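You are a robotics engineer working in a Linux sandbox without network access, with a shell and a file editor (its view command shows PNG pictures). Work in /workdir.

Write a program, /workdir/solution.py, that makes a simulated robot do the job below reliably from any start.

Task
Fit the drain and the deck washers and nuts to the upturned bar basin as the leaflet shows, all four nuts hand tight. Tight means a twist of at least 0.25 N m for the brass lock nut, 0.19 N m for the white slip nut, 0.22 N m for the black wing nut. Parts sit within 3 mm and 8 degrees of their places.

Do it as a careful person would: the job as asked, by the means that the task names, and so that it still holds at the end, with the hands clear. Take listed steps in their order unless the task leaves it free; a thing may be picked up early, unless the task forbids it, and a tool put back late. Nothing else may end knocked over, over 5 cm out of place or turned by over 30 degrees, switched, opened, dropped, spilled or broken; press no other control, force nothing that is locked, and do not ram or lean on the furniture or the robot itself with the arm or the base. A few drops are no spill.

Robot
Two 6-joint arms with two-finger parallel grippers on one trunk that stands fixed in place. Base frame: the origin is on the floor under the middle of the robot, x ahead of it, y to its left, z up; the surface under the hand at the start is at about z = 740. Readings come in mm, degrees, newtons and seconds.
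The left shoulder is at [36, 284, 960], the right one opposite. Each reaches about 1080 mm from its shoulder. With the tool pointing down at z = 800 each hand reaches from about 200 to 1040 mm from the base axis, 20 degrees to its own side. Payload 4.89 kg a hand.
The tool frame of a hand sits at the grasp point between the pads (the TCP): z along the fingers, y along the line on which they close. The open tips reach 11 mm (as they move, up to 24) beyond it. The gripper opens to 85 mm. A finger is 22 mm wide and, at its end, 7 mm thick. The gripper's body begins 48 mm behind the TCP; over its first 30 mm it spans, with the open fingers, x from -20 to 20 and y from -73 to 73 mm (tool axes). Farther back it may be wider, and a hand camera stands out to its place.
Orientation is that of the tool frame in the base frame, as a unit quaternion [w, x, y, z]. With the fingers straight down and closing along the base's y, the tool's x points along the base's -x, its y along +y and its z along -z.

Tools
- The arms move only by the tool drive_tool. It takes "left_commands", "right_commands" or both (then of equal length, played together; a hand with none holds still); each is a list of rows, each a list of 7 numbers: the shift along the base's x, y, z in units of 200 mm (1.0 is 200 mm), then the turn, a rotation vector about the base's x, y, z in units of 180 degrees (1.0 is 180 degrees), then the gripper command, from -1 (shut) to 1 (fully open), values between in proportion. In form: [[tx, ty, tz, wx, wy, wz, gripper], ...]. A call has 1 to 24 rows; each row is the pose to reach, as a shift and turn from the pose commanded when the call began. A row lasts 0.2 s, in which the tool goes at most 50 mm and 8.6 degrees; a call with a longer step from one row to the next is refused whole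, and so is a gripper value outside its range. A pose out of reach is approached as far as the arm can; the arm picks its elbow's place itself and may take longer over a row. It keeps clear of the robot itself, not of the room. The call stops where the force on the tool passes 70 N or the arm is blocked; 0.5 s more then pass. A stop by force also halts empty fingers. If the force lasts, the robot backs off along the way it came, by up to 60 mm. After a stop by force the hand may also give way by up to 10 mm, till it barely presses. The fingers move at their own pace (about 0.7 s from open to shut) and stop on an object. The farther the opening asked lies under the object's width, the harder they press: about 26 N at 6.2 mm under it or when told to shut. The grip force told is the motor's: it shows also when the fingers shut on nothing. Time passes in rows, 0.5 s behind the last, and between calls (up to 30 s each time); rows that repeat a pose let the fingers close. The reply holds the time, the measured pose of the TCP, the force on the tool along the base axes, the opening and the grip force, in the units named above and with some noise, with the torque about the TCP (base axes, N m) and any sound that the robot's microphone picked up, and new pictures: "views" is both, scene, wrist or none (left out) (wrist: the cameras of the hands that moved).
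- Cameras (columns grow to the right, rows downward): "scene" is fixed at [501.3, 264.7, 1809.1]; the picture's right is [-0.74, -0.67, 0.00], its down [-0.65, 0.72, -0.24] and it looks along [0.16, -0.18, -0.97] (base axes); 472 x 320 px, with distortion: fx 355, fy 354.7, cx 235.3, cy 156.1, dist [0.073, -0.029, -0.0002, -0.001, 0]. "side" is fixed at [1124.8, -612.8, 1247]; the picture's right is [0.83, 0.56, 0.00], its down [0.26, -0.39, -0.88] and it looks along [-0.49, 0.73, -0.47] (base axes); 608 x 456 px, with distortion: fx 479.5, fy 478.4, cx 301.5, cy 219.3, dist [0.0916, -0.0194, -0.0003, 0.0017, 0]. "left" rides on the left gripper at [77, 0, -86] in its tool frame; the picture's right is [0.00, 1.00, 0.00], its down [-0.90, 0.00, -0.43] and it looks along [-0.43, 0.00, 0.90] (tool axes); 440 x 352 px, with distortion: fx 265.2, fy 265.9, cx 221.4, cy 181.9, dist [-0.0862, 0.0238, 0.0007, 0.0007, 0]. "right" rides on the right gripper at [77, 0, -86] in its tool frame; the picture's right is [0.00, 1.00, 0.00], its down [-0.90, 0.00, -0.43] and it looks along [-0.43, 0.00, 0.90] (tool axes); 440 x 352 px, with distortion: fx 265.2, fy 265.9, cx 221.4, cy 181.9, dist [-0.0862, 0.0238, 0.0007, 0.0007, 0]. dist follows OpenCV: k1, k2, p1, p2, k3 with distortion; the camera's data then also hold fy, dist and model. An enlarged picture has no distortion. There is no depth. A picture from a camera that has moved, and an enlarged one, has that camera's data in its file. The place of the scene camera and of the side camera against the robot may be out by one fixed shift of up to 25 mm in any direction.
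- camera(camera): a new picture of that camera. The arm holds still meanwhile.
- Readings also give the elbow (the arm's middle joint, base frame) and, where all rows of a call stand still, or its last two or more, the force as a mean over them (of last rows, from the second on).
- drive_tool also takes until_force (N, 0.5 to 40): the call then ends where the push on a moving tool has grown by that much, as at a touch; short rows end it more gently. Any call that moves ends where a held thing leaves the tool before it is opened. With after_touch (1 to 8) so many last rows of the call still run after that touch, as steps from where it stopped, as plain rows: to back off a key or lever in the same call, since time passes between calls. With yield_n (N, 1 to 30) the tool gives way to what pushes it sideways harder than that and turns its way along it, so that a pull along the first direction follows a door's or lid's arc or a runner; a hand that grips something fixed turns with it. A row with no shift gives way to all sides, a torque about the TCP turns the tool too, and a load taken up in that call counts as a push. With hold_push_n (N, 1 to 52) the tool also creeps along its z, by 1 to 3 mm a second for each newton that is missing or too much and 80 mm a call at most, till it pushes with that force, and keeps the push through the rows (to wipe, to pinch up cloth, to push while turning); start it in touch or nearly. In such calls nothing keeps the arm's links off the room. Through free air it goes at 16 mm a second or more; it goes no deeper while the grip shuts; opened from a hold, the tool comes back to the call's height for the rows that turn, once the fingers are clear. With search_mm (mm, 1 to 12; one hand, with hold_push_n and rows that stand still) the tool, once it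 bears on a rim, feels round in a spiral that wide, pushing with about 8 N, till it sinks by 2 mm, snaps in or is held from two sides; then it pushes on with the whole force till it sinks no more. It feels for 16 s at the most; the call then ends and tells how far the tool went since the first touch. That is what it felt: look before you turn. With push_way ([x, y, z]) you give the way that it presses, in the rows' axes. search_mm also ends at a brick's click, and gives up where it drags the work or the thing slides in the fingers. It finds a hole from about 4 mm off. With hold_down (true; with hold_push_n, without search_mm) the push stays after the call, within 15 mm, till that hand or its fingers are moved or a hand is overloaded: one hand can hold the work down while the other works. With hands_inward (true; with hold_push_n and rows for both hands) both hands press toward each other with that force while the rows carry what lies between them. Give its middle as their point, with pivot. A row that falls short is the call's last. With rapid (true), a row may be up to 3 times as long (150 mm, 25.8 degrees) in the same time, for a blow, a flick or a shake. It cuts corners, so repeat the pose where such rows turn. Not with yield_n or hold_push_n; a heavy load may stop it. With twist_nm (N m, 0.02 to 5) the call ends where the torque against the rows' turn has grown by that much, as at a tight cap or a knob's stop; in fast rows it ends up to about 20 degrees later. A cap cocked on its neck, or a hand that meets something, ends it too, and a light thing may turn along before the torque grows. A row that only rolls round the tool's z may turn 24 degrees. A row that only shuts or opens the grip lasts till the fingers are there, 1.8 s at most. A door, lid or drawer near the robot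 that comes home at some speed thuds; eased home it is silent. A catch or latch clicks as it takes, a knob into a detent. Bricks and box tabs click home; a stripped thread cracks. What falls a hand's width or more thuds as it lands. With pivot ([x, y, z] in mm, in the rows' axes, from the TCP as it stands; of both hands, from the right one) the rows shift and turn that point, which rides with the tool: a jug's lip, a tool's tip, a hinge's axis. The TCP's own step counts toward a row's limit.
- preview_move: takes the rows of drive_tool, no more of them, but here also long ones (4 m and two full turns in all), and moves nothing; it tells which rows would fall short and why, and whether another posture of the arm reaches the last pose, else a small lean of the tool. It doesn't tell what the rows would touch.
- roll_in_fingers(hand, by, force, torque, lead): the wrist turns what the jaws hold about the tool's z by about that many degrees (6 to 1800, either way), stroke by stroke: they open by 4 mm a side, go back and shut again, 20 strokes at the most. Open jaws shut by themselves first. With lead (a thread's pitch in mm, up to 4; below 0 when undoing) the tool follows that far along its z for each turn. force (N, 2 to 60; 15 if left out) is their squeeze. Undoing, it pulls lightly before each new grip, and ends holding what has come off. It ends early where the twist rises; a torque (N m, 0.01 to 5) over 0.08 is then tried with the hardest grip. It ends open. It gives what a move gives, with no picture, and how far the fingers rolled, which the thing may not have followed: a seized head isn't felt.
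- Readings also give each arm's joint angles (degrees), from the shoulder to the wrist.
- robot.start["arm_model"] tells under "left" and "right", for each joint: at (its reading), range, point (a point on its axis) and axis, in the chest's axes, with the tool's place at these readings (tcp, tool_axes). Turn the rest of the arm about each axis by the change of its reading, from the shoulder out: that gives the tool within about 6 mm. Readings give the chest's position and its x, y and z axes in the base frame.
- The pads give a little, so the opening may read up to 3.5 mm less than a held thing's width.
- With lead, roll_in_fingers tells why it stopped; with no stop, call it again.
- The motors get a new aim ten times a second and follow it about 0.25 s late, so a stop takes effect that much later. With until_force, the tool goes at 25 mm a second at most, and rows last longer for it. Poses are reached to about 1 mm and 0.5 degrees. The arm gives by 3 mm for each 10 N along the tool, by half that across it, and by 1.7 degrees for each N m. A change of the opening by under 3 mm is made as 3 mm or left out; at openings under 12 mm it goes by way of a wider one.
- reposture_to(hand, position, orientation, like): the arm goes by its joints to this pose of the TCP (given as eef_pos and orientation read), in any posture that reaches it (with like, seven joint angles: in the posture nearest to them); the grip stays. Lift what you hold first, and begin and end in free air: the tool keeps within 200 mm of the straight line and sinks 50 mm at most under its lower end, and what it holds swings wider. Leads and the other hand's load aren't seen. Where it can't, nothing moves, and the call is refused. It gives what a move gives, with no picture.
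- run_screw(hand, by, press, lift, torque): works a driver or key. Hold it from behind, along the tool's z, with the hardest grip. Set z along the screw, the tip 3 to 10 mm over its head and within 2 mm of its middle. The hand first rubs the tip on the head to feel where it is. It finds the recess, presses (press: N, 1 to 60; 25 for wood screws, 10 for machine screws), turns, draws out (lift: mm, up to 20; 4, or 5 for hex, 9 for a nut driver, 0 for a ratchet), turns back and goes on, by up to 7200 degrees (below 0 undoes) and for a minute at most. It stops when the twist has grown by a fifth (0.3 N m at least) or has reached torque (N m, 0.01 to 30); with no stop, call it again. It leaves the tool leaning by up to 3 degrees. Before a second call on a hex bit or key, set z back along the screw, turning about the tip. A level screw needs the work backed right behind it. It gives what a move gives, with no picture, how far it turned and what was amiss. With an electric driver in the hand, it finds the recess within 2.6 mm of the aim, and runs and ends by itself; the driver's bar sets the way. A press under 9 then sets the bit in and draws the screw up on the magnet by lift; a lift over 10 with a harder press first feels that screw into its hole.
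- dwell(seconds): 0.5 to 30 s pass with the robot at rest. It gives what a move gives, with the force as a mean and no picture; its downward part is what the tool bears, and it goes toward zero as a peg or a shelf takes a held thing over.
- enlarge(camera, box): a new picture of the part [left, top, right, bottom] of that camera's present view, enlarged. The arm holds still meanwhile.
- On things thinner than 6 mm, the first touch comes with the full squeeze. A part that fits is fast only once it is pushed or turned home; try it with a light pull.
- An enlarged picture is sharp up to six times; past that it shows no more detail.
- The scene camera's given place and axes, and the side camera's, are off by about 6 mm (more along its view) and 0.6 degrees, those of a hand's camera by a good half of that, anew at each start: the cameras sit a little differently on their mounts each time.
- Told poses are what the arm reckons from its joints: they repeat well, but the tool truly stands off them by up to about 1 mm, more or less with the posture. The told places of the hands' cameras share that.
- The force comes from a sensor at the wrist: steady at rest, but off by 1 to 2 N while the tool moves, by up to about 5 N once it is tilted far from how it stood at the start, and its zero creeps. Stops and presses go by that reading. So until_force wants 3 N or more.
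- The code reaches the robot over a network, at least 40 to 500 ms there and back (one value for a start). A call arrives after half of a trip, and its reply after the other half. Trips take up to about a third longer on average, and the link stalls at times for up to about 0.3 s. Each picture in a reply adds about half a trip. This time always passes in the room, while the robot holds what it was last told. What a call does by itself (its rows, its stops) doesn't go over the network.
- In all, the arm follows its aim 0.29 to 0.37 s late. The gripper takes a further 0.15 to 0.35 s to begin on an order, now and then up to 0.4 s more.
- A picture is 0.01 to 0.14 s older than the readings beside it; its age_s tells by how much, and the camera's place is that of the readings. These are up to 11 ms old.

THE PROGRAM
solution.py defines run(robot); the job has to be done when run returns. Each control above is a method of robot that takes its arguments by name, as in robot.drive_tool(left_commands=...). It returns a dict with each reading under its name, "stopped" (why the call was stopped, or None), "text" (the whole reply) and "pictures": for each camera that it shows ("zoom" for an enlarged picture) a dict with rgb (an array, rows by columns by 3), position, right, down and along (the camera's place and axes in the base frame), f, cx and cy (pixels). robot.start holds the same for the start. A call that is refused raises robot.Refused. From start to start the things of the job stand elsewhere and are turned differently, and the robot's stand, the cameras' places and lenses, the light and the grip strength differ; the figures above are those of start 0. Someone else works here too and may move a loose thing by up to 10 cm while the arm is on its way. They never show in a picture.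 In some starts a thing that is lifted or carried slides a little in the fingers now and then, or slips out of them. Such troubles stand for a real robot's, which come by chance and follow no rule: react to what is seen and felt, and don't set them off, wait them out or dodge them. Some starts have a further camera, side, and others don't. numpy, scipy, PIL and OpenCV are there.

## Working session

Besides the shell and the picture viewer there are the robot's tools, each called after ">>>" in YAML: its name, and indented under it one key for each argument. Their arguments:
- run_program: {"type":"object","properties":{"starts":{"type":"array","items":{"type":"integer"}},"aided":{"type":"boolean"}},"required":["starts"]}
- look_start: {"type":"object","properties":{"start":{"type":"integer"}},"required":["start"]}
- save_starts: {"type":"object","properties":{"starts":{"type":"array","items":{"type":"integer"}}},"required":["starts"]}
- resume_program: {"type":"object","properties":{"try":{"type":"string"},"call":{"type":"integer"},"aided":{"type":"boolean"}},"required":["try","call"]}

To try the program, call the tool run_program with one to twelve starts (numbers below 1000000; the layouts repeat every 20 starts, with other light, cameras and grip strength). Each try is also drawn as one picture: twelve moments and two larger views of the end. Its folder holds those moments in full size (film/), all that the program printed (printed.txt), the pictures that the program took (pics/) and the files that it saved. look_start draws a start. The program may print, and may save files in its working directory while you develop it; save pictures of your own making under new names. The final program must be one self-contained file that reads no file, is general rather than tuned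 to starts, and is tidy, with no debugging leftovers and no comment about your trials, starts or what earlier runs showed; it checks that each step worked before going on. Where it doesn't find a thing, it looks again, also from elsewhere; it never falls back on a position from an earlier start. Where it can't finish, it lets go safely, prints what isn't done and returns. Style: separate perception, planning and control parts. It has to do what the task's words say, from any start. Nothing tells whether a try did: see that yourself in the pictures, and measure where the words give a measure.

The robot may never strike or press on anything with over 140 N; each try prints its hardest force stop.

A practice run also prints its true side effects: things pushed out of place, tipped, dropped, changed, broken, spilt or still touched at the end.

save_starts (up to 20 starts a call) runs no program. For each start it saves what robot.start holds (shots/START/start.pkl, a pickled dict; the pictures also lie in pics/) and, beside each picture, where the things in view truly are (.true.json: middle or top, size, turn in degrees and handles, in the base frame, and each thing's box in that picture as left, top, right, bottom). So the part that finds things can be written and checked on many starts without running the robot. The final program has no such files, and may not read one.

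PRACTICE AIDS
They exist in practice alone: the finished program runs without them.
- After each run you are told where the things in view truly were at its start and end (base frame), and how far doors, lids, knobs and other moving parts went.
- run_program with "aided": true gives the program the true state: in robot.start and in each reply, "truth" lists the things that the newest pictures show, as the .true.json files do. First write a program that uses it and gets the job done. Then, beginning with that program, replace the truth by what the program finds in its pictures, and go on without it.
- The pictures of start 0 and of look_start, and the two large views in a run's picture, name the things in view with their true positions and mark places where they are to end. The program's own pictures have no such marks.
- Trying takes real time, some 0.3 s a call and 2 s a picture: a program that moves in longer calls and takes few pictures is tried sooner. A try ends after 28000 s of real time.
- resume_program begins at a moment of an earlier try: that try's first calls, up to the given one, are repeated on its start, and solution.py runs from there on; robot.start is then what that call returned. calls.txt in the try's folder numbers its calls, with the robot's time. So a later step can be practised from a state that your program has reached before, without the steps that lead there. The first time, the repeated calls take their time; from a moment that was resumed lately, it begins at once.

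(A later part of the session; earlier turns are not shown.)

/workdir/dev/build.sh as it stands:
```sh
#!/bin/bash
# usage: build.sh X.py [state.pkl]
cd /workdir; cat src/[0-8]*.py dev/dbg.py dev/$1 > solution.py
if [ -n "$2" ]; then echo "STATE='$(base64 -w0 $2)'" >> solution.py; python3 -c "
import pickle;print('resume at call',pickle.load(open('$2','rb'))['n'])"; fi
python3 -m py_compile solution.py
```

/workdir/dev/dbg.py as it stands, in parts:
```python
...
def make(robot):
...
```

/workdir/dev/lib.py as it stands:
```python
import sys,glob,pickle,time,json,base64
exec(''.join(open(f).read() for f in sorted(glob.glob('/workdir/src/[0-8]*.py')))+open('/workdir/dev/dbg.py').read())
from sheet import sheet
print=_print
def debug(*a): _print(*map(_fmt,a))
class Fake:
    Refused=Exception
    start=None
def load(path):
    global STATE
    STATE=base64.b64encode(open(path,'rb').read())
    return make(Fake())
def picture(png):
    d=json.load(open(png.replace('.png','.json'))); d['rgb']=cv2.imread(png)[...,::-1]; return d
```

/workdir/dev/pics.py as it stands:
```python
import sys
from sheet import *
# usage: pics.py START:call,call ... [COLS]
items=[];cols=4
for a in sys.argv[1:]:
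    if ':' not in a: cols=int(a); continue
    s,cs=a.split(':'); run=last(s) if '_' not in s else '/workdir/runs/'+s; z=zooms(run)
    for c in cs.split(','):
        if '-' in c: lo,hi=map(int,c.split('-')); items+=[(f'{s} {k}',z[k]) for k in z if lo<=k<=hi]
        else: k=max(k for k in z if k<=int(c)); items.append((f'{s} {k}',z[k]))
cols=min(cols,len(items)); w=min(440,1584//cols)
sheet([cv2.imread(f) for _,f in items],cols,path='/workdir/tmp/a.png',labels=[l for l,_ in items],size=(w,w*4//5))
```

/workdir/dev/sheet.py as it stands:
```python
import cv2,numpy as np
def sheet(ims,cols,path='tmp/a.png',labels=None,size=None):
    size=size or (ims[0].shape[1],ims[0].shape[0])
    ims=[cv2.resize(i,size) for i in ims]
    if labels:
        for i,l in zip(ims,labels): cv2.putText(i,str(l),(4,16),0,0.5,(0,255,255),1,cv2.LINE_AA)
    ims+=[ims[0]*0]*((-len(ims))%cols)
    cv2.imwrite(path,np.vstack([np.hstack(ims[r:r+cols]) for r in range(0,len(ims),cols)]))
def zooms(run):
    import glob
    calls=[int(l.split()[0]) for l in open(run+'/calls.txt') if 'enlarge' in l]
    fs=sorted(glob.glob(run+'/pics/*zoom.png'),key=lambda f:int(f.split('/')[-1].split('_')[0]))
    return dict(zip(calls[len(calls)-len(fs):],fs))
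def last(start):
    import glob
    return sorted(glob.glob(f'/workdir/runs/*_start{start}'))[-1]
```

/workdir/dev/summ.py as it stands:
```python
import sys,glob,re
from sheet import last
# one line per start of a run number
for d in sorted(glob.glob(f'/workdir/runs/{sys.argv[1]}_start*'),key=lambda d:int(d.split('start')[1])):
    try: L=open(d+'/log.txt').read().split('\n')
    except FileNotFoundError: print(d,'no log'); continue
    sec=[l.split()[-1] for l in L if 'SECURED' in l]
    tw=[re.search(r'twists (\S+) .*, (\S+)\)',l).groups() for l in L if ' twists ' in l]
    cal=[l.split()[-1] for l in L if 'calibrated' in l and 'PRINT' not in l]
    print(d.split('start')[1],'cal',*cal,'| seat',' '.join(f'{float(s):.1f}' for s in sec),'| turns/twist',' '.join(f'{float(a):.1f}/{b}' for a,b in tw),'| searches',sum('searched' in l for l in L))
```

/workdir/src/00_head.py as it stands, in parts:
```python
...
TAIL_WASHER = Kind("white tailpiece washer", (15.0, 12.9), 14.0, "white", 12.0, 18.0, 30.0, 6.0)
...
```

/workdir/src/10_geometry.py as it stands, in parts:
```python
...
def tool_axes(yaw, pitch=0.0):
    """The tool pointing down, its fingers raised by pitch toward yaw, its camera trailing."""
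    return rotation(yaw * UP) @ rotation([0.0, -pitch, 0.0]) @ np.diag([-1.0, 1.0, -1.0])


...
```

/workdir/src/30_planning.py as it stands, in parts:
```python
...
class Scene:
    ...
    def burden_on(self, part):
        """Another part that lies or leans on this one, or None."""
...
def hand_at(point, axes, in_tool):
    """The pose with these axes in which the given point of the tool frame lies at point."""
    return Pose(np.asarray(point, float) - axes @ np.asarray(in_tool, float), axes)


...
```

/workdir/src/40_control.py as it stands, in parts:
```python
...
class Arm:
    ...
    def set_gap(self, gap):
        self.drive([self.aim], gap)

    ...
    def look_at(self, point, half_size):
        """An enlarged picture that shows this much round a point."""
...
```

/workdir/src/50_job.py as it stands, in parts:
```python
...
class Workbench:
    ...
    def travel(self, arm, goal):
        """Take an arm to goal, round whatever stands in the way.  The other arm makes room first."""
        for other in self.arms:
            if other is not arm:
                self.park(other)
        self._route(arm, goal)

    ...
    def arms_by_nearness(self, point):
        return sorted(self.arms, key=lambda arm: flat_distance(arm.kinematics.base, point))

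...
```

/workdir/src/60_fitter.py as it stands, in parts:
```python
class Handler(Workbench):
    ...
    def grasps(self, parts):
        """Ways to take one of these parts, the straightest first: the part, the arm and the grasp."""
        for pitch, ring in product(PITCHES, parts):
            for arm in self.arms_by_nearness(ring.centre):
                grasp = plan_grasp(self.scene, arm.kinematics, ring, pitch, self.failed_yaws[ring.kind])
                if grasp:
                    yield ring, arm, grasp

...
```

```bash
cd /workdir/dev && python3 summ.py 024; grep -n -B6 -A6 "slipped" ../runs/024_start207/log.txt | cut -c1-220 | tail -32; grep -B4 -A4 "slipped" ../runs/024_start210/log.txt ../runs/024_start211/log.txt -h | cut -c1-220; python3 pics.py 207:597-604 210:164-172 211:659-666 5
```

```text
200 cal 0.53 0.33 | seat 0.7 0.7 0.6 0.6 -0.3 0.2 0.1 0.0 0.2 0.3 | turns/twist 4.2/0.67 4.1/0.48 4.2/0.55 4.0/0.40 | searches 0
203 cal 0.63 0.31 | seat 0.2 0.1 -0.1 0.1 -0.4 0.3 0.3 | turns/twist 4.1/0.71 4.2/0.56 4.0/0.59 | searches 0
207 cal 0.43 0.27 | seat 0.3 0.4 0.1 -0.6 -0.9 -0.7 -0.8 0.1 | turns/twist 4.2/0.49 4.1/0.47 4.1/0.52 | searches 0
208 cal 0.42 0.14 | seat 0.0 -0.1 -0.1 0.0 -0.9 -0.3 -0.5 0.1 0.2 -0.1 | turns/twist 4.1/0.51 4.2/0.56 4.3/0.57 4.0/0.59 | searches 0
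210 cal 0.24 0.25 | seat -0.1 0.1 -0.2 | turns/twist 4.2/0.80 | searches 0
211 cal 0.33 0.09 | seat -0.3 -0.2 -0.1 -0.2 -0.8 -0.3 -0.3 0.1 | turns/twist 4.1/0.50 4.2/0.57 4.4/0.52 | searches 0
212 cal 0.51 | seat  | turns/twist  | searches 0
213 cal 0.43 0.16 | seat -0.8 -0.8 -0.4 -0.8 -1.1 -0.4 -0.8 0.2 0.1 -0.9 | turns/twist 4.1/0.52 4.0/0.61 0.1/0.79 4.0/0.70 | searches 0
214 cal 0.28 0.22 | seat -0.6 -0.6 -0.9 -0.6 -1.1 -0.9 -0.8 0.1 0.0 -1.1 | turns/twist 4.1/0.47 4.1/0.46 5.7/0.51 4.0/0.69 | searches 0
216 cal 0.40 0.36 | seat -0.2 -0.2 -0.3 -0.2 -1.2 0.0 -0.3 0.1 0.2 -1.6 | turns/twist 4.2/0.61 4.2/0.54 4.0/0.77 4.0/0.72 | searches 0
218 cal 0.39 0.26 | seat 0.3 0.1 0.3 0.2 -0.4 0.4 0.3 0.1 0.1 -1.4 | turns/twist 4.2/0.58 4.2/0.58 4.3/0.51 4.0/0.48 | searches 0
219 cal 0.48 0.27 | seat 0.5 0.4 0.4 -0.4 -0.4 -0.1 -0.7 0.1 0.1 0.6 | turns/twist 4.2/0.75 4.2/0.48 4.4/0.60 4.0/0.76 | searches 1
111-[428 842s] STATE step6
112-[435 862s] hover brass lock nut left 0.00 0.00 [718.9 532.9 753. ] ([720.  533.2 752.2], 0.24, 0.95)
113-[441 871s] held None gap 55.20
114-[441 871s] PRINT Trying again: the brass lock nut does not show in the fingers.
115-[441 871s] STATE trouble441
116-[442 874s] STOP stopped in row 1 (left hand): the held thing left the tool; the commanded pose is now the measured one 48.90 18.30
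117:[443 876s] PRINT Trying again: the brass lock nut slipped out of the left hand.
118-[443 876s] STATE trouble443
119-[447 880s] confirm ((brass lock nut, 0.82, ([719.4 533.  751.9], 0.44, 0.92)), (chrome tailpiece, 0.74, ([697.9 533.3 826.5], 4.11, 0.62)))
120-[453 899s] hover brass lock nut left 0.00 0.00 [719.4 533.  751.9] ([719.9 533.  752.3], 0.04, 0.94)
121-[459 908s] held ([-0.2  0.1 -0.3], 0.10, 0.84) gap 56.00
122-[462 916s] post 0.00 134.00 [736.9 159.9 901. ] ([-0.4  0.1 -0. ], 1.00)
123-[463 916s] held ([ 0.   0.  -0.1], 0.42, 0.77) gap 56.00
--
153-[581 1150s] SECURED white tailpiece washer 0.07
154-[581 1150s] STATE step8
155-[588 1166s] hover chrome tailpiece right 0.00 -12.00 [ 813.3 -256.   840. ] ([ 813.5 -255.6  840.1], 0.36, 0.97)
156-[594 1174s] held ([ 0.5 -0.5 -0.5], 0.59, 0.82) gap 37.70
157-[595 1177s] TEXT heard: thud
158-[595 1177s] STOP stopped in row 6 (right hand): the held thing left the tool; the commanded pose is now the measured one 40.00 27.20
159:[596 1179s] PRINT Trying again: the chrome tailpiece slipped out of the right hand.
160-[596 1179s] STATE trouble596
161-[630 1227s] confirm ((chrome tailpiece, 0.47, ([546.9  70.9 814.8], 4.80, 0.43)))
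162-[639 1246s] confirm ((chrome tailpiece, 0.51, ([552.2 223.9 831.5], 7.87, 0.46)))
163-[640 1246s] confirm ((chrome tailpiece, 0.49, None))
164-[654 1268s] PRINT Trying again: the chrome tailpiece was not found.
165-[654 1268s] STATE trouble654
[148 316s] STATE step2
[155 344s] hover black wing nut left 83.92 0.00 [834.4 368.5 776. ] ([834.5 368.9 775.4], 0.28, 0.96)
[161 354s] held ([-0.2 -0.6 -0.4], 0.14, 0.90) gap 30.00
[162 357s] STOP stopped in row 4 (left hand): the held thing left the tool; the commanded pose is now the measured one 21.90 28.80
[163 359s] PRINT Trying again: the black wing nut slipped out of the left hand.
[163 359s] STATE trouble163
[171 371s] confirm ((white tailpiece washer, 0.43, None))
[176 378s] confirm ((chrome tailpiece, 0.63, ([634.6 485.8 844.7], 2.79, 0.53)))
[191 408s] confirm ((black wing nut, 0.54, None))
--
[445 888s] SECURED red friction ring -0.28
[445 888s] STATE step6
[452 910s] hover brass lock nut left 0.00 0.00 [751.8 426.5 753. ] ([752.3 426.4 753.3], 0.13, 0.94)
[457 919s] STOP stopped in row 2 (left hand): the held thing left the tool; the commanded pose is now the measured one 45.60 17.50
[458 921s] PRINT Trying again: the brass lock nut slipped out of the left hand.
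[458 921s] STATE trouble458
[462 926s] confirm ((brass lock nut, 0.75, ([752.1 426.2 753. ], 0.21, 0.89)), (chrome tailpiece, 0.73, ([729.1 425.5 842.5], 5.16, 0.66)))
[467 944s] hover brass lock nut left 0.00 0.00 [752.1 426.2 753. ] ([752.2 426.  753.5], 0.02, 0.95)
[473 953s] held ([ 0.  -0.5 -0.4], 0.05, 0.85) gap 55.90
--
[642 1242s] STATE step8
[650 1262s] hover chrome tailpiece left 0.00 12.00 [ 665.3 -287.5  840. ] ([ 665.8 -288.2  840.4], 0.11, 1.00)
[656 1272s] held ([ 0.3  0.6 -0.4], 0.07, 0.98) gap 37.60
[657 1274s] STOP stopped in row 4 (left hand): the held thing left the tool; the commanded pose is now the measured one 29.30 85.10
[658 1276s] PRINT Trying again: the chrome tailpiece slipped out of the left hand.
[658 1276s] STATE trouble658
[662 1284s] confirm ((white slip nut, 0.48, ([ 815.4 -178.5  756.8], 0.04, 0.98)))
[685 1322s] confirm ((chrome tailpiece, 0.57, None))
[689 1330s] confirm ((chrome tailpiece, 0.43, ([ 803.5 -223.3  860.5], 3.71, 0.42)))
```

View /workdir/tmp/a.png

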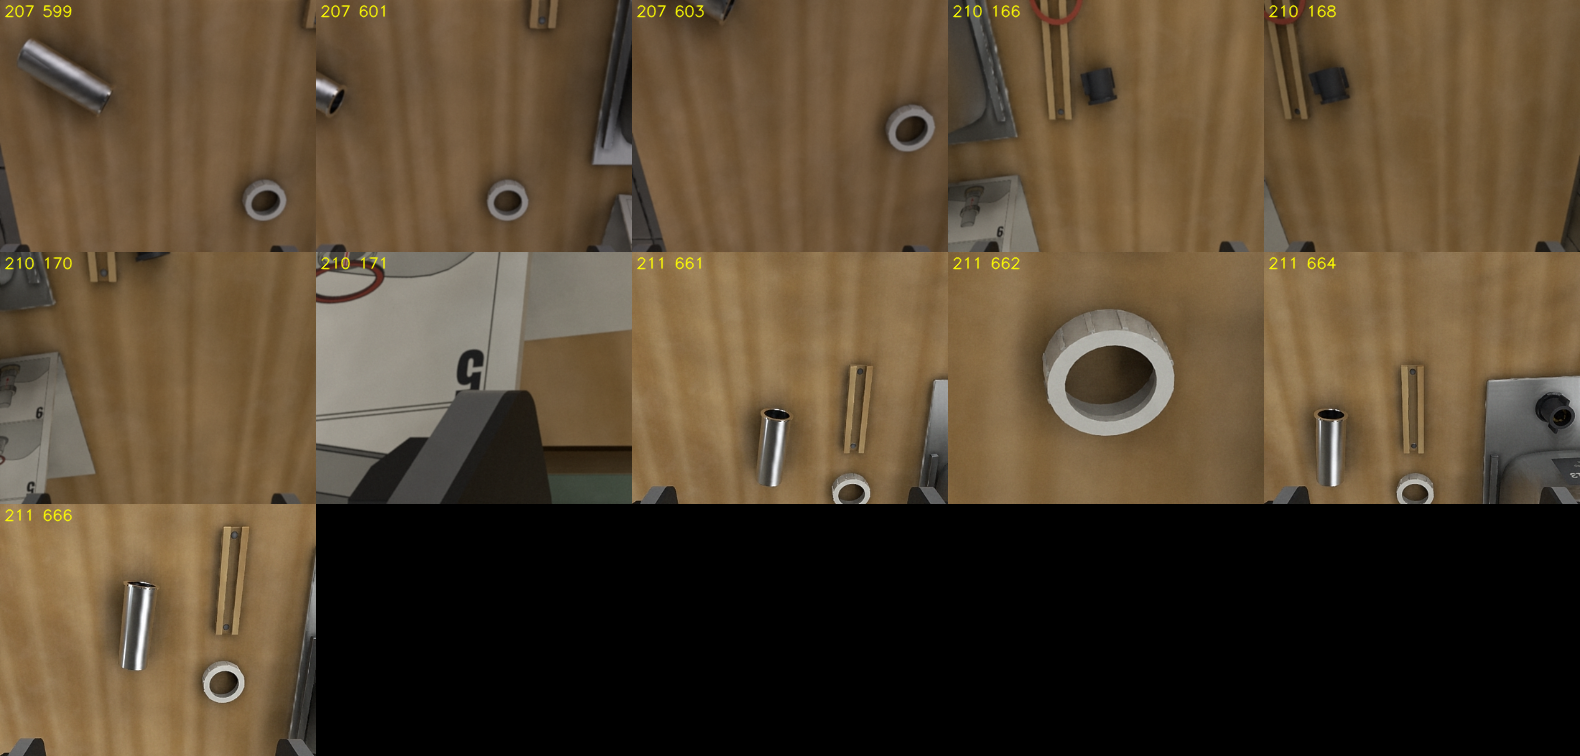

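```bash
cd /workdir && cat > dev/look.py <<'E'
def run(robot):
    job = make(robot)
    P = np.array(TARGET, float)
    arm = job.arms_by_nearness(P)[0]
    arm.lost_at=None
    arm.set_gap(85)
    for yaw,pitch,at in [(0,0,(77,0,90)),(0,0,(20,0,90)),(90,0,(77,0,90)),(-90,0,(20,0,90)),(0,25,(0,0,110)),(0,0,(60,0,170))]:
        job.travel(arm, hand_at(P, tool_axes(yaw,pitch), at))
        arm.look_at(P, HALF)
E
cp dev/look.py dev/tmp_run.py; echo "TARGET=(780,359,757);HALF=45" >> dev/tmp_run.py; dev/build.sh tmp_run.py runs/024_start210/state_trouble163.pkl
```

```text
resume at call 163
```

>>> resume_program:
  try: "024_start210"
  call: 163
  aided: true

```text
start 210: the program ran to its end; ended at 398 s after 19 calls; force stops 0; side effects: none; picture: runs/025_start210/film.png
truly, at the start (base frame, mm): upturned bar basin middle [698.0, 76.0, 822.0], turned -84.0 degrees; black drain gasket middle [600.0, 310.0, 754.0], turned -90.0 degrees; red friction ring middle [686.0, 313.0, 753.0], turned -90.0 degrees; white tailpiece washer middle [615.0, 432.0, 746.0], turned -89.0 degrees; chrome tailpiece middle [740.0, -198.0, 790.0], turned 152.0 degrees; steel deck washer middle [615.0, -178.0, 753.0], turned -91.0 degrees; steel deck washer middle [676.0, -180.0, 753.0], turned -90.0 degrees; brass lock nut middle [636.0, 522.0, 746.0], turned -127.0 degrees; white slip nut middle [766.0, -327.0, 748.0], turned -23.0 degrees; black wing nut middle [834.0, 369.0, 758.0], turned 85.0 degrees; black wing nut middle [829.0, -207.0, 758.0], turned 110.0 degrees; leaflet middle [1020.0, 51.0, 873.0], turned -83.0 degrees
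truly, at the end (base frame, mm): upturned bar basin middle [698.0, 76.0, 822.0], turned -84.0 degrees; black drain gasket middle [600.0, 310.0, 754.0], turned -90.0 degrees; red friction ring middle [686.0, 313.0, 753.0], turned -90.0 degrees; white tailpiece washer middle [615.0, 432.0, 746.0], turned -89.0 degrees; chrome tailpiece middle [740.0, -198.0, 790.0], turned 152.0 degrees; steel deck washer middle [565.0, 137.0, 749.0], turned -132.0 degrees; steel deck washer middle [583.0, -14.0, 749.0], turned -130.0 degrees; brass lock nut middle [636.0, 522.0, 746.0], turned -127.0 degrees; white slip nut middle [766.0, -327.0, 748.0], turned -23.0 degrees; black wing nut middle [780.0, 359.0, 757.0], turned 98.0 degrees; black wing nut middle [829.0, -207.0, 758.0], turned 110.0 degrees; leaflet middle [1020.0, 51.0, 873.0], turned -83.0 degrees
```

```bash
cd /workdir/dev && python3 pics.py 025_start210:0-999 3; ls ../runs/025_start210/pics | head -20; cat ../runs/025_start210/pics/*zoom.true.json 2>/dev/null | head -c 600
```

```text
205_zoom.json
205_zoom.png
208_zoom.json
208_zoom.png
211_zoom.json
211_zoom.png
216_zoom.json
216_zoom.png
219_zoom.json
219_zoom.png
221_zoom.json
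221_zoom.png
```

View /workdir/tmp/a.png

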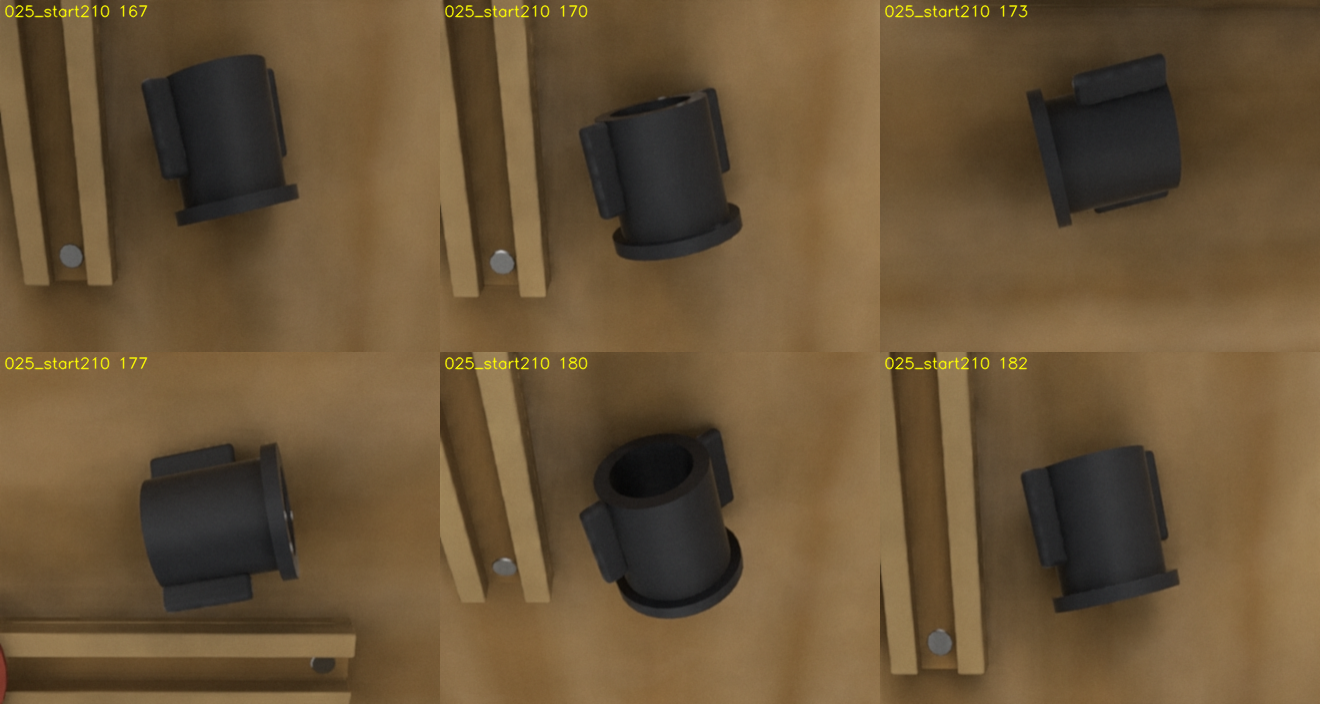

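```bash
cd /workdir && cp dev/look.py dev/tmp_run.py; echo "TARGET=(752,-357,760);HALF=70" >> dev/tmp_run.py; dev/build.sh tmp_run.py runs/024_start207/state_trouble596.pkl
```

```text
resume at call 596
```

>>> resume_program:
  try: "024_start207"
  call: 596

```text
start 207: the program ran to its end; ended at 1218 s after 19 calls; force stops 0; side effects: none; picture: runs/026_start207/film.png
truly, at the start (base frame, mm): upturned bar basin middle [695.0, 160.0, 822.0], turned -90.0 degrees; black drain gasket middle [600.0, 410.0, 754.0], turned -90.0 degrees; red friction ring middle [690.0, 410.0, 753.0], turned -90.0 degrees; white tailpiece washer middle [548.0, 405.0, 753.0], turned -76.0 degrees; chrome tailpiece middle [813.0, -256.0, 790.0], turned 61.0 degrees; steel deck washer middle [608.0, -80.0, 753.0], turned -90.0 degrees; steel deck washer middle [671.0, -79.0, 753.0], turned -95.0 degrees; brass lock nut middle [720.0, 533.0, 746.0], turned 102.0 degrees; white slip nut middle [911.0, -108.0, 748.0], turned 68.0 degrees; black wing nut middle [751.0, 357.0, 758.0], turned 84.0 degrees; black wing nut middle [790.0, -78.0, 758.0], turned 147.0 degrees
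truly, at the end (base frame, mm): upturned bar basin middle [695.0, 160.0, 822.0], turned -90.0 degrees; black drain gasket middle [737.0, 160.0, 870.0], turned -91.0 degrees; red friction ring middle [737.0, 160.0, 873.0], turned -92.0 degrees; white tailpiece washer middle [737.0, 160.0, 907.0], turned -105.0 degrees; chrome tailpiece middle [752.0, -357.0, 760.0], turned -37.0 degrees; steel deck washer middle [570.0, 84.0, 749.0], turned -130.0 degrees; steel deck washer middle [570.0, 235.0, 749.0], turned -134.0 degrees; brass lock nut middle [737.0, 160.0, 880.0], turned 93.0 degrees; white slip nut middle [911.0, -108.0, 748.0], turned 68.0 degrees; black wing nut middle [570.0, 235.0, 768.0], turned 142.0 degrees; black wing nut middle [570.0, 85.0, 768.0], turned 170.0 degrees
```

```bash
cd /workdir/dev && python3 pics.py 026_start207:0-999 3; cat ../runs/024_start212/log.txt | cut -c1-200 | tail -8; tail -22 ../runs/024_start203/log.txt | cut -c1-200 | head -12; grep -E "tailpiece washer" ../runs/024_start203/log.txt | head -8 | cut -c1-250
```

```text
[30 42s] confirm ((steel deck washer, 0.90, ([677.8 -77.7 747.9], 0.28, 0.99)))
[31 42s] confirm ((chrome tailpiece, 0.71, ([ 626.5 -247.5  832.9], 0.23, 0.99)))
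[35 50s] confirm ((drain, 0.75, ([749.2 138.2 904.4], 0.66, 0.85)))
[36 50s] confirm ((chrome tailpiece, 0.54, None))
[36 50s] leaflet (935.00, -80.00, 340.00) ((red friction ring, [750.8 414.2 760. ], 0.23, 0.84), (black drain gasket, [599.2 411.9 760.5], 2.28, 0.83), (black wing nut, [499.4 491.9 779.6], 5.91, 0.87
[54 77s] calibrated left black drain gasket [ 1.  -0.1  6.1  0.1 -0.5  0.2] [600.2 409.9 756.8] 0.51
[54 77s] PRINT Stopping: the right camera could not be calibrated.
[55 81s] PRINT Not done: steel deck washer, steel deck washer, black wing nut, black wing nut, black drain gasket, red friction ring, brass lock nut, white tailpiece washer, chrome tailpiece, white sl
[557 1084s] sight drain ([-0.6 -0.6  1.4], 2.48, 1.00)
[561 1094s] touch left 0.00 89.85 0.32 [ 0.2 -0.6  1.9]
[563 1096s] SECURED brass lock nut 0.32
[563 1096s] STATE step7
[566 1103s] PRINT Trying again: no way was found to take the white tailpiece washer.
[566 1103s] STATE trouble566
[567 1103s] PRINT Trying again: no way was found to take the white tailpiece washer.
[567 1103s] STATE trouble567
[568 1103s] PRINT Trying again: no way was found to take the white tailpiece washer.
[568 1103s] STATE trouble568
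[569 1103s] PRINT Trying again: no way was found to take the white tailpiece washer.
[569 1103s] STATE trouble569
[15 20s] confirm ((white tailpiece washer, 0.62, ([697.9 471.4 775.1], 0.91, 0.46)), (steel deck washer, 0.49, ([695.5 471.  775.9], 5.50, 0.42)))
[47 81s] confirm ((white tailpiece washer, 0.55, None), (steel deck washer, 0.43, ([1126.9  158.   753.5], 10.60, 0.45)))
[56 95s] confirm ((white tailpiece washer, 0.66, ([707.7 479.5 751.4], 9.21, 0.57)), (steel deck washer, 0.54, ([709.6 479.7 745.5], 5.70, 0.41)))
[58 95s] leaflet (935.00, -55.00, 355.00) ((red friction ring, [689.9 354.1 763.1], 0.26, 0.90), (black drain gasket, [596.6 354.7 766.1], 1.98, 0.80), (brass lock nut, [737.2 491.3 762.2], 0.31, 0.81), (chrome tailpiece, [ 636.3 -322.2  840.9], 0.31
[566 1103s] PRINT Trying again: no way was found to take the white tailpiece washer.
[567 1103s] PRINT Trying again: no way was found to take the white tailpiece washer.
[568 1103s] PRINT Trying again: no way was found to take the white tailpiece washer.
[569 1103s] PRINT Trying again: no way was found to take the white tailpiece washer.
```

View /workdir/tmp/a.png

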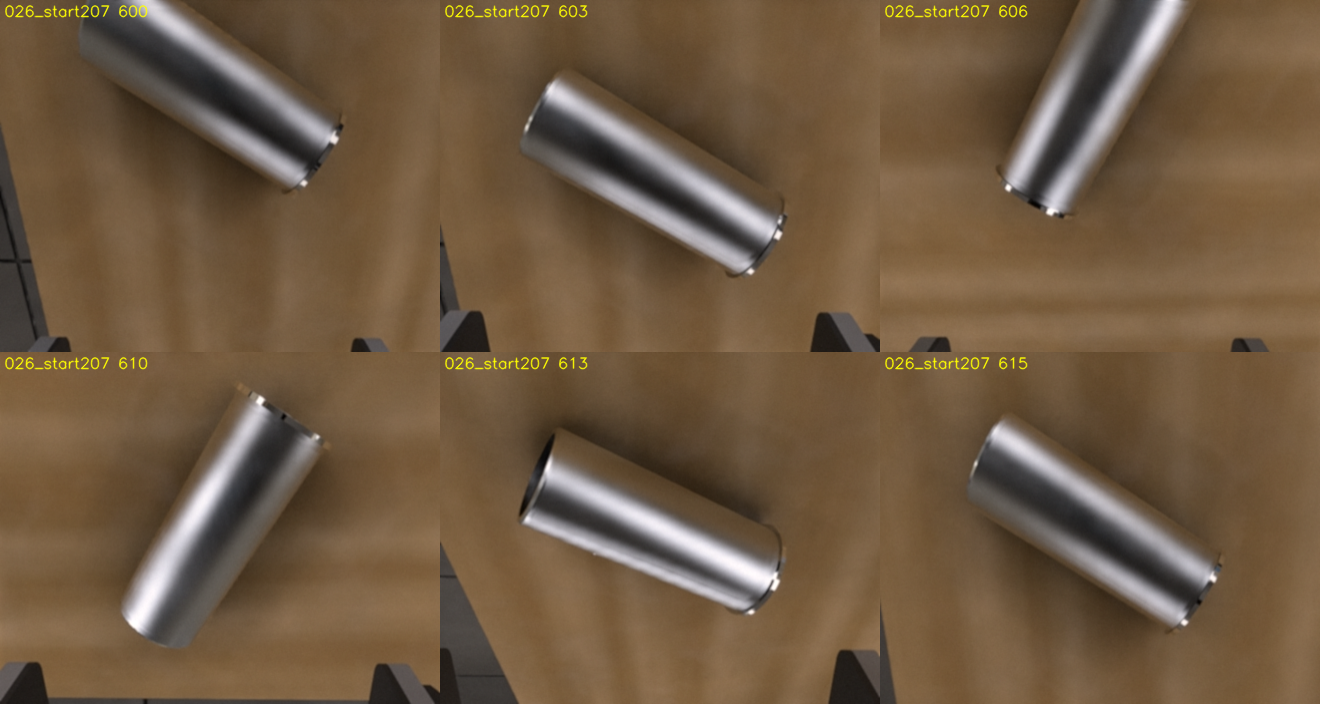

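```bash
cd /workdir/dev && cat > t1.py <<'E'
from lib import *
j=load('../runs/024_start203/state_trouble566.pkl')
for r in j.scene.loose: print(r.kind.name,r.centre,r.axis*100,r.support)
print([(r.kind.name,r.centre,y) for r,y in j.scene.rails])
r=[r for r in j.scene.loose if r.kind is TAIL_WASHER][0]
print(j.scene.burden_on(r), [(a.side,g) for _,a,g in j.grasps([r])])
k=j.arms[0].kinematics; print(k.__dict__)
E
python3 t1.py; grep -h "tailpiece washer" ../runs/024_start207/log.txt ../runs/024_start212/log.txt | grep -v leaflet | cut -c1-230; sed -n '/STATE step6/,/SECURED brass/p' ../runs/024_start213/log.txt | grep -v "twist " | cut -c1-200; python3 pics.py 203:15,56 207:$(grep -m1 "confirm ((white tailpiece washer" ../runs/024_start207/log.txt | cut -d' ' -f1 | tr -d '['),545-556 212:$(grep -m1 "confirm ((white tailpiece washer" ../runs/024_start212/log.txt | cut -d' ' -f1 | tr -d '[') 4
```

```text
chrome tailpiece [ 643.6 -322.2  840. ] [  0.3   0.4 100. ] 0.9739583333333334
white slip nut [ 721.3 -210.1  757. ] [  0.4   0.7 100. ] 0.9739583333333334
white slip nut [701.1 135.  778.4] [  0.4   0.8 100. ] 0.5520833333333334
white tailpiece washer [709.  483.1 741.4] [-11.6 -11.   98.7] 0.5729166666666666
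[('steel deck washer', array([ 676.6, -130. ,  754.8]), 0.0), ('steel deck washer', array([ 608.5, -130. ,  754.6]), 0.0)]
None []
{'base': array([ 60. , 420.1, 959.9]), 'hand_length': 242.0188274874118, 'wrist_length': 99.96188587758152, 'side_offset': -133.99737539466793, 'length': np.float64(817.0503810513012), 'wrist_sign': np.float64(1.0), 'roll_sign': np.float64(-1.0), 'roll_zero': np.float64(0.005562927335125423)}
[15 21s] confirm ((white tailpiece washer, 0.79, ([548.5 405.2 755.5], 18.83, 0.97)), (steel deck washer, 0.49, None))
[545 1080s] hover white tailpiece washer left 20.00 0.00 [544.6 404.8 756.1] ([546.7 404.3 755.7], 17.80, 0.69)
[557 1104s] PRINT Trying again: the white tailpiece washer can't be put on as it was held.
[564 1124s] hover white tailpiece washer left 0.00 0.00 [650. 490. 752.] ([650.6 489.4 751.5], 0.27, 0.99)
[581 1150s] sight white tailpiece washer ([ 0.4  0.4 -0.8], 0.20, 0.89)
[581 1150s] SECURED white tailpiece washer 0.07
[16 20s] confirm ((white tailpiece washer, 0.70, ([550.3 401.9 773.1], 7.70, 0.63)), (steel deck washer, 0.52, ([560.2 393.2 724.8], 11.26, 0.42)))
[55 81s] PRINT Not done: steel deck washer, steel deck washer, black wing nut, black wing nut, black drain gasket, red friction ring, brass lock nut, white tailpiece washer, chrome tailpiece, white slip nut.
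[409 774s] STATE step6
[416 794s] hover brass lock nut left 0.00 0.00 [526.8 494.4 753. ] ([526.9 494.6 752.8], 0.17, 0.93)
[422 802s] held ([-0.  -0.1  0.1], 0.13, 0.83) gap 56.50
[425 811s] post 0.00 134.00 [695.2  95.8 901. ] ([ 0.3 -0.   0.1], 1.00)
[426 811s] held ([-0.   0.1 -0.1], 0.36, 0.76) gap 56.50
[429 819s] lowered 142.77 True [-1.5  0.   1.9]
[433 823s] sight drain ([-0.4 -0.   0.4], 0.49, 1.00)
[433 823s] screw left 0.00 110.00 -130.00 110.00 [695.1  95.8 895.5]
[442 837s] free (0.02, -0.00, -0.01)
[483 925s]    after -0.00 0.02
[484 926s] PRINT Trying again: the left arm fell short of its pose.
[484 926s] STATE trouble484
[486 927s] sight drain ([-0.3  0.   0.5], 0.49, 1.00)
[486 927s] screw left 0.00 110.00 -130.00 110.00 [695.2  95.8 887.4]
[495 944s] free (0.01, 0.01, -0.00)
[508 959s]    after -0.00 0.01
[509 960s] twists 0.05 (0.00, 0.79) 0.32
[511 961s] sight drain ([-0.4 -0.2  0.4], 0.49, 1.00)
[515 971s] touch left 0.00 -266.40 -0.78 [ 0.7 -0.9  1.9]
[517 974s] SECURED brass lock nut -0.78Traceback (most recent call last):
  File "/workdir/dev/pics.py", line 10, in <module>
    else: k=max(k for k in z if k<=int(c)); items.append((f'{s} {k}',z[k]))
            ~~~^^^^^^^^^^^^^^^^^^^^^^^^^^^
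ValueError: max() iterable argument is empty
```

View /workdir/tmp/a.png

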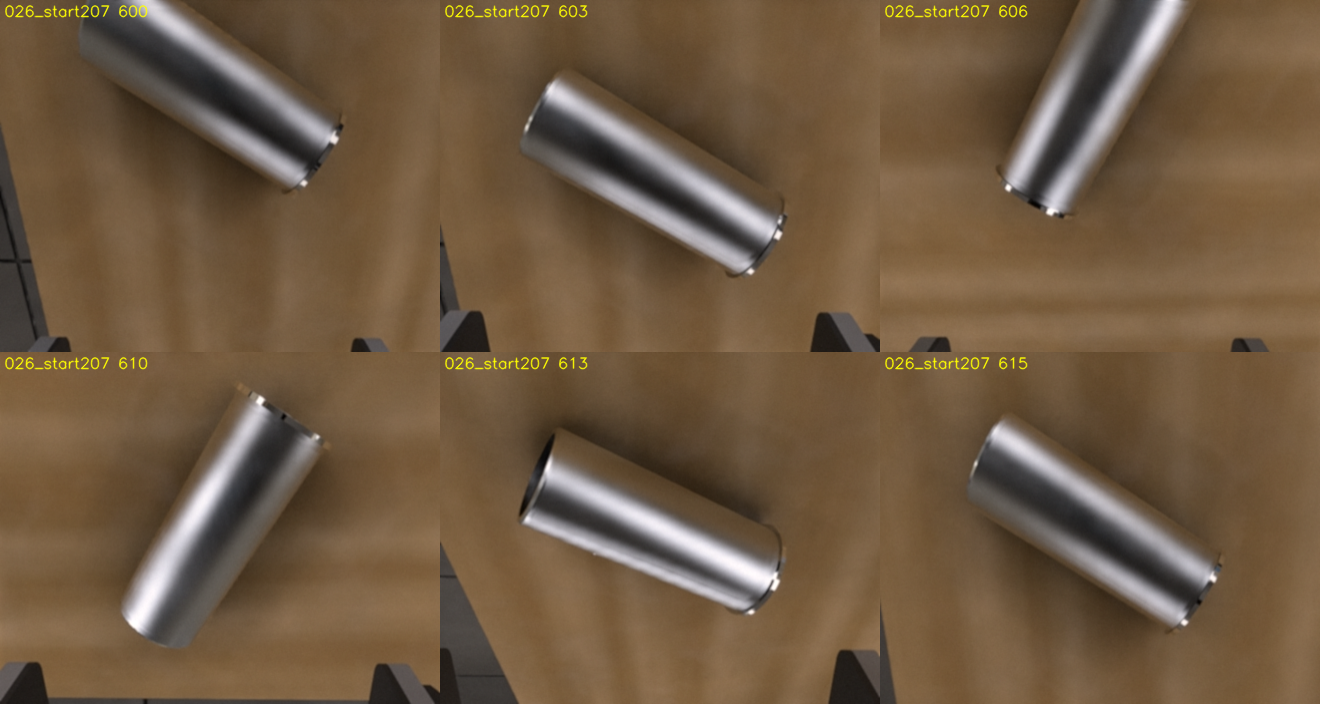

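```bash
cd /workdir/dev && python3 pics.py 024_start203:15,56 024_start207:15,545-556 024_start212:16 4; sed -n '/\[483 /,/\[486 /p' ../runs/024_start213/log.txt | cut -c1-160; grep -E "^ *(48[0-5]) " ../runs/024_start213/calls.txt | cut -c1-200; grep "twist " ../runs/024_start213/log.txt | sed -n '/\[4[78]/p' | tail -8
```

```text
[483 925s]    after -0.00 0.02
[484 926s] PRINT Trying again: the left arm fell short of its pose.
[484 926s] STATE trouble484
[486 927s] sight drain ([-0.3  0.   0.5], 0.49, 1.00)
480 921.4 s drive_tool
481 922.5 s dwell
482 923.8 s drive_tool
483 924.9 s dwell
484 926.3 s drive_tool
485 927.4 s drive_tool
[477 918s]    twist 101.04 0.18 0.18 56.50
[479 920s]    twist 97.54 0.06 0.18 56.10
[481 922s]    twist 94.04 0.70 0.70 56.10
```

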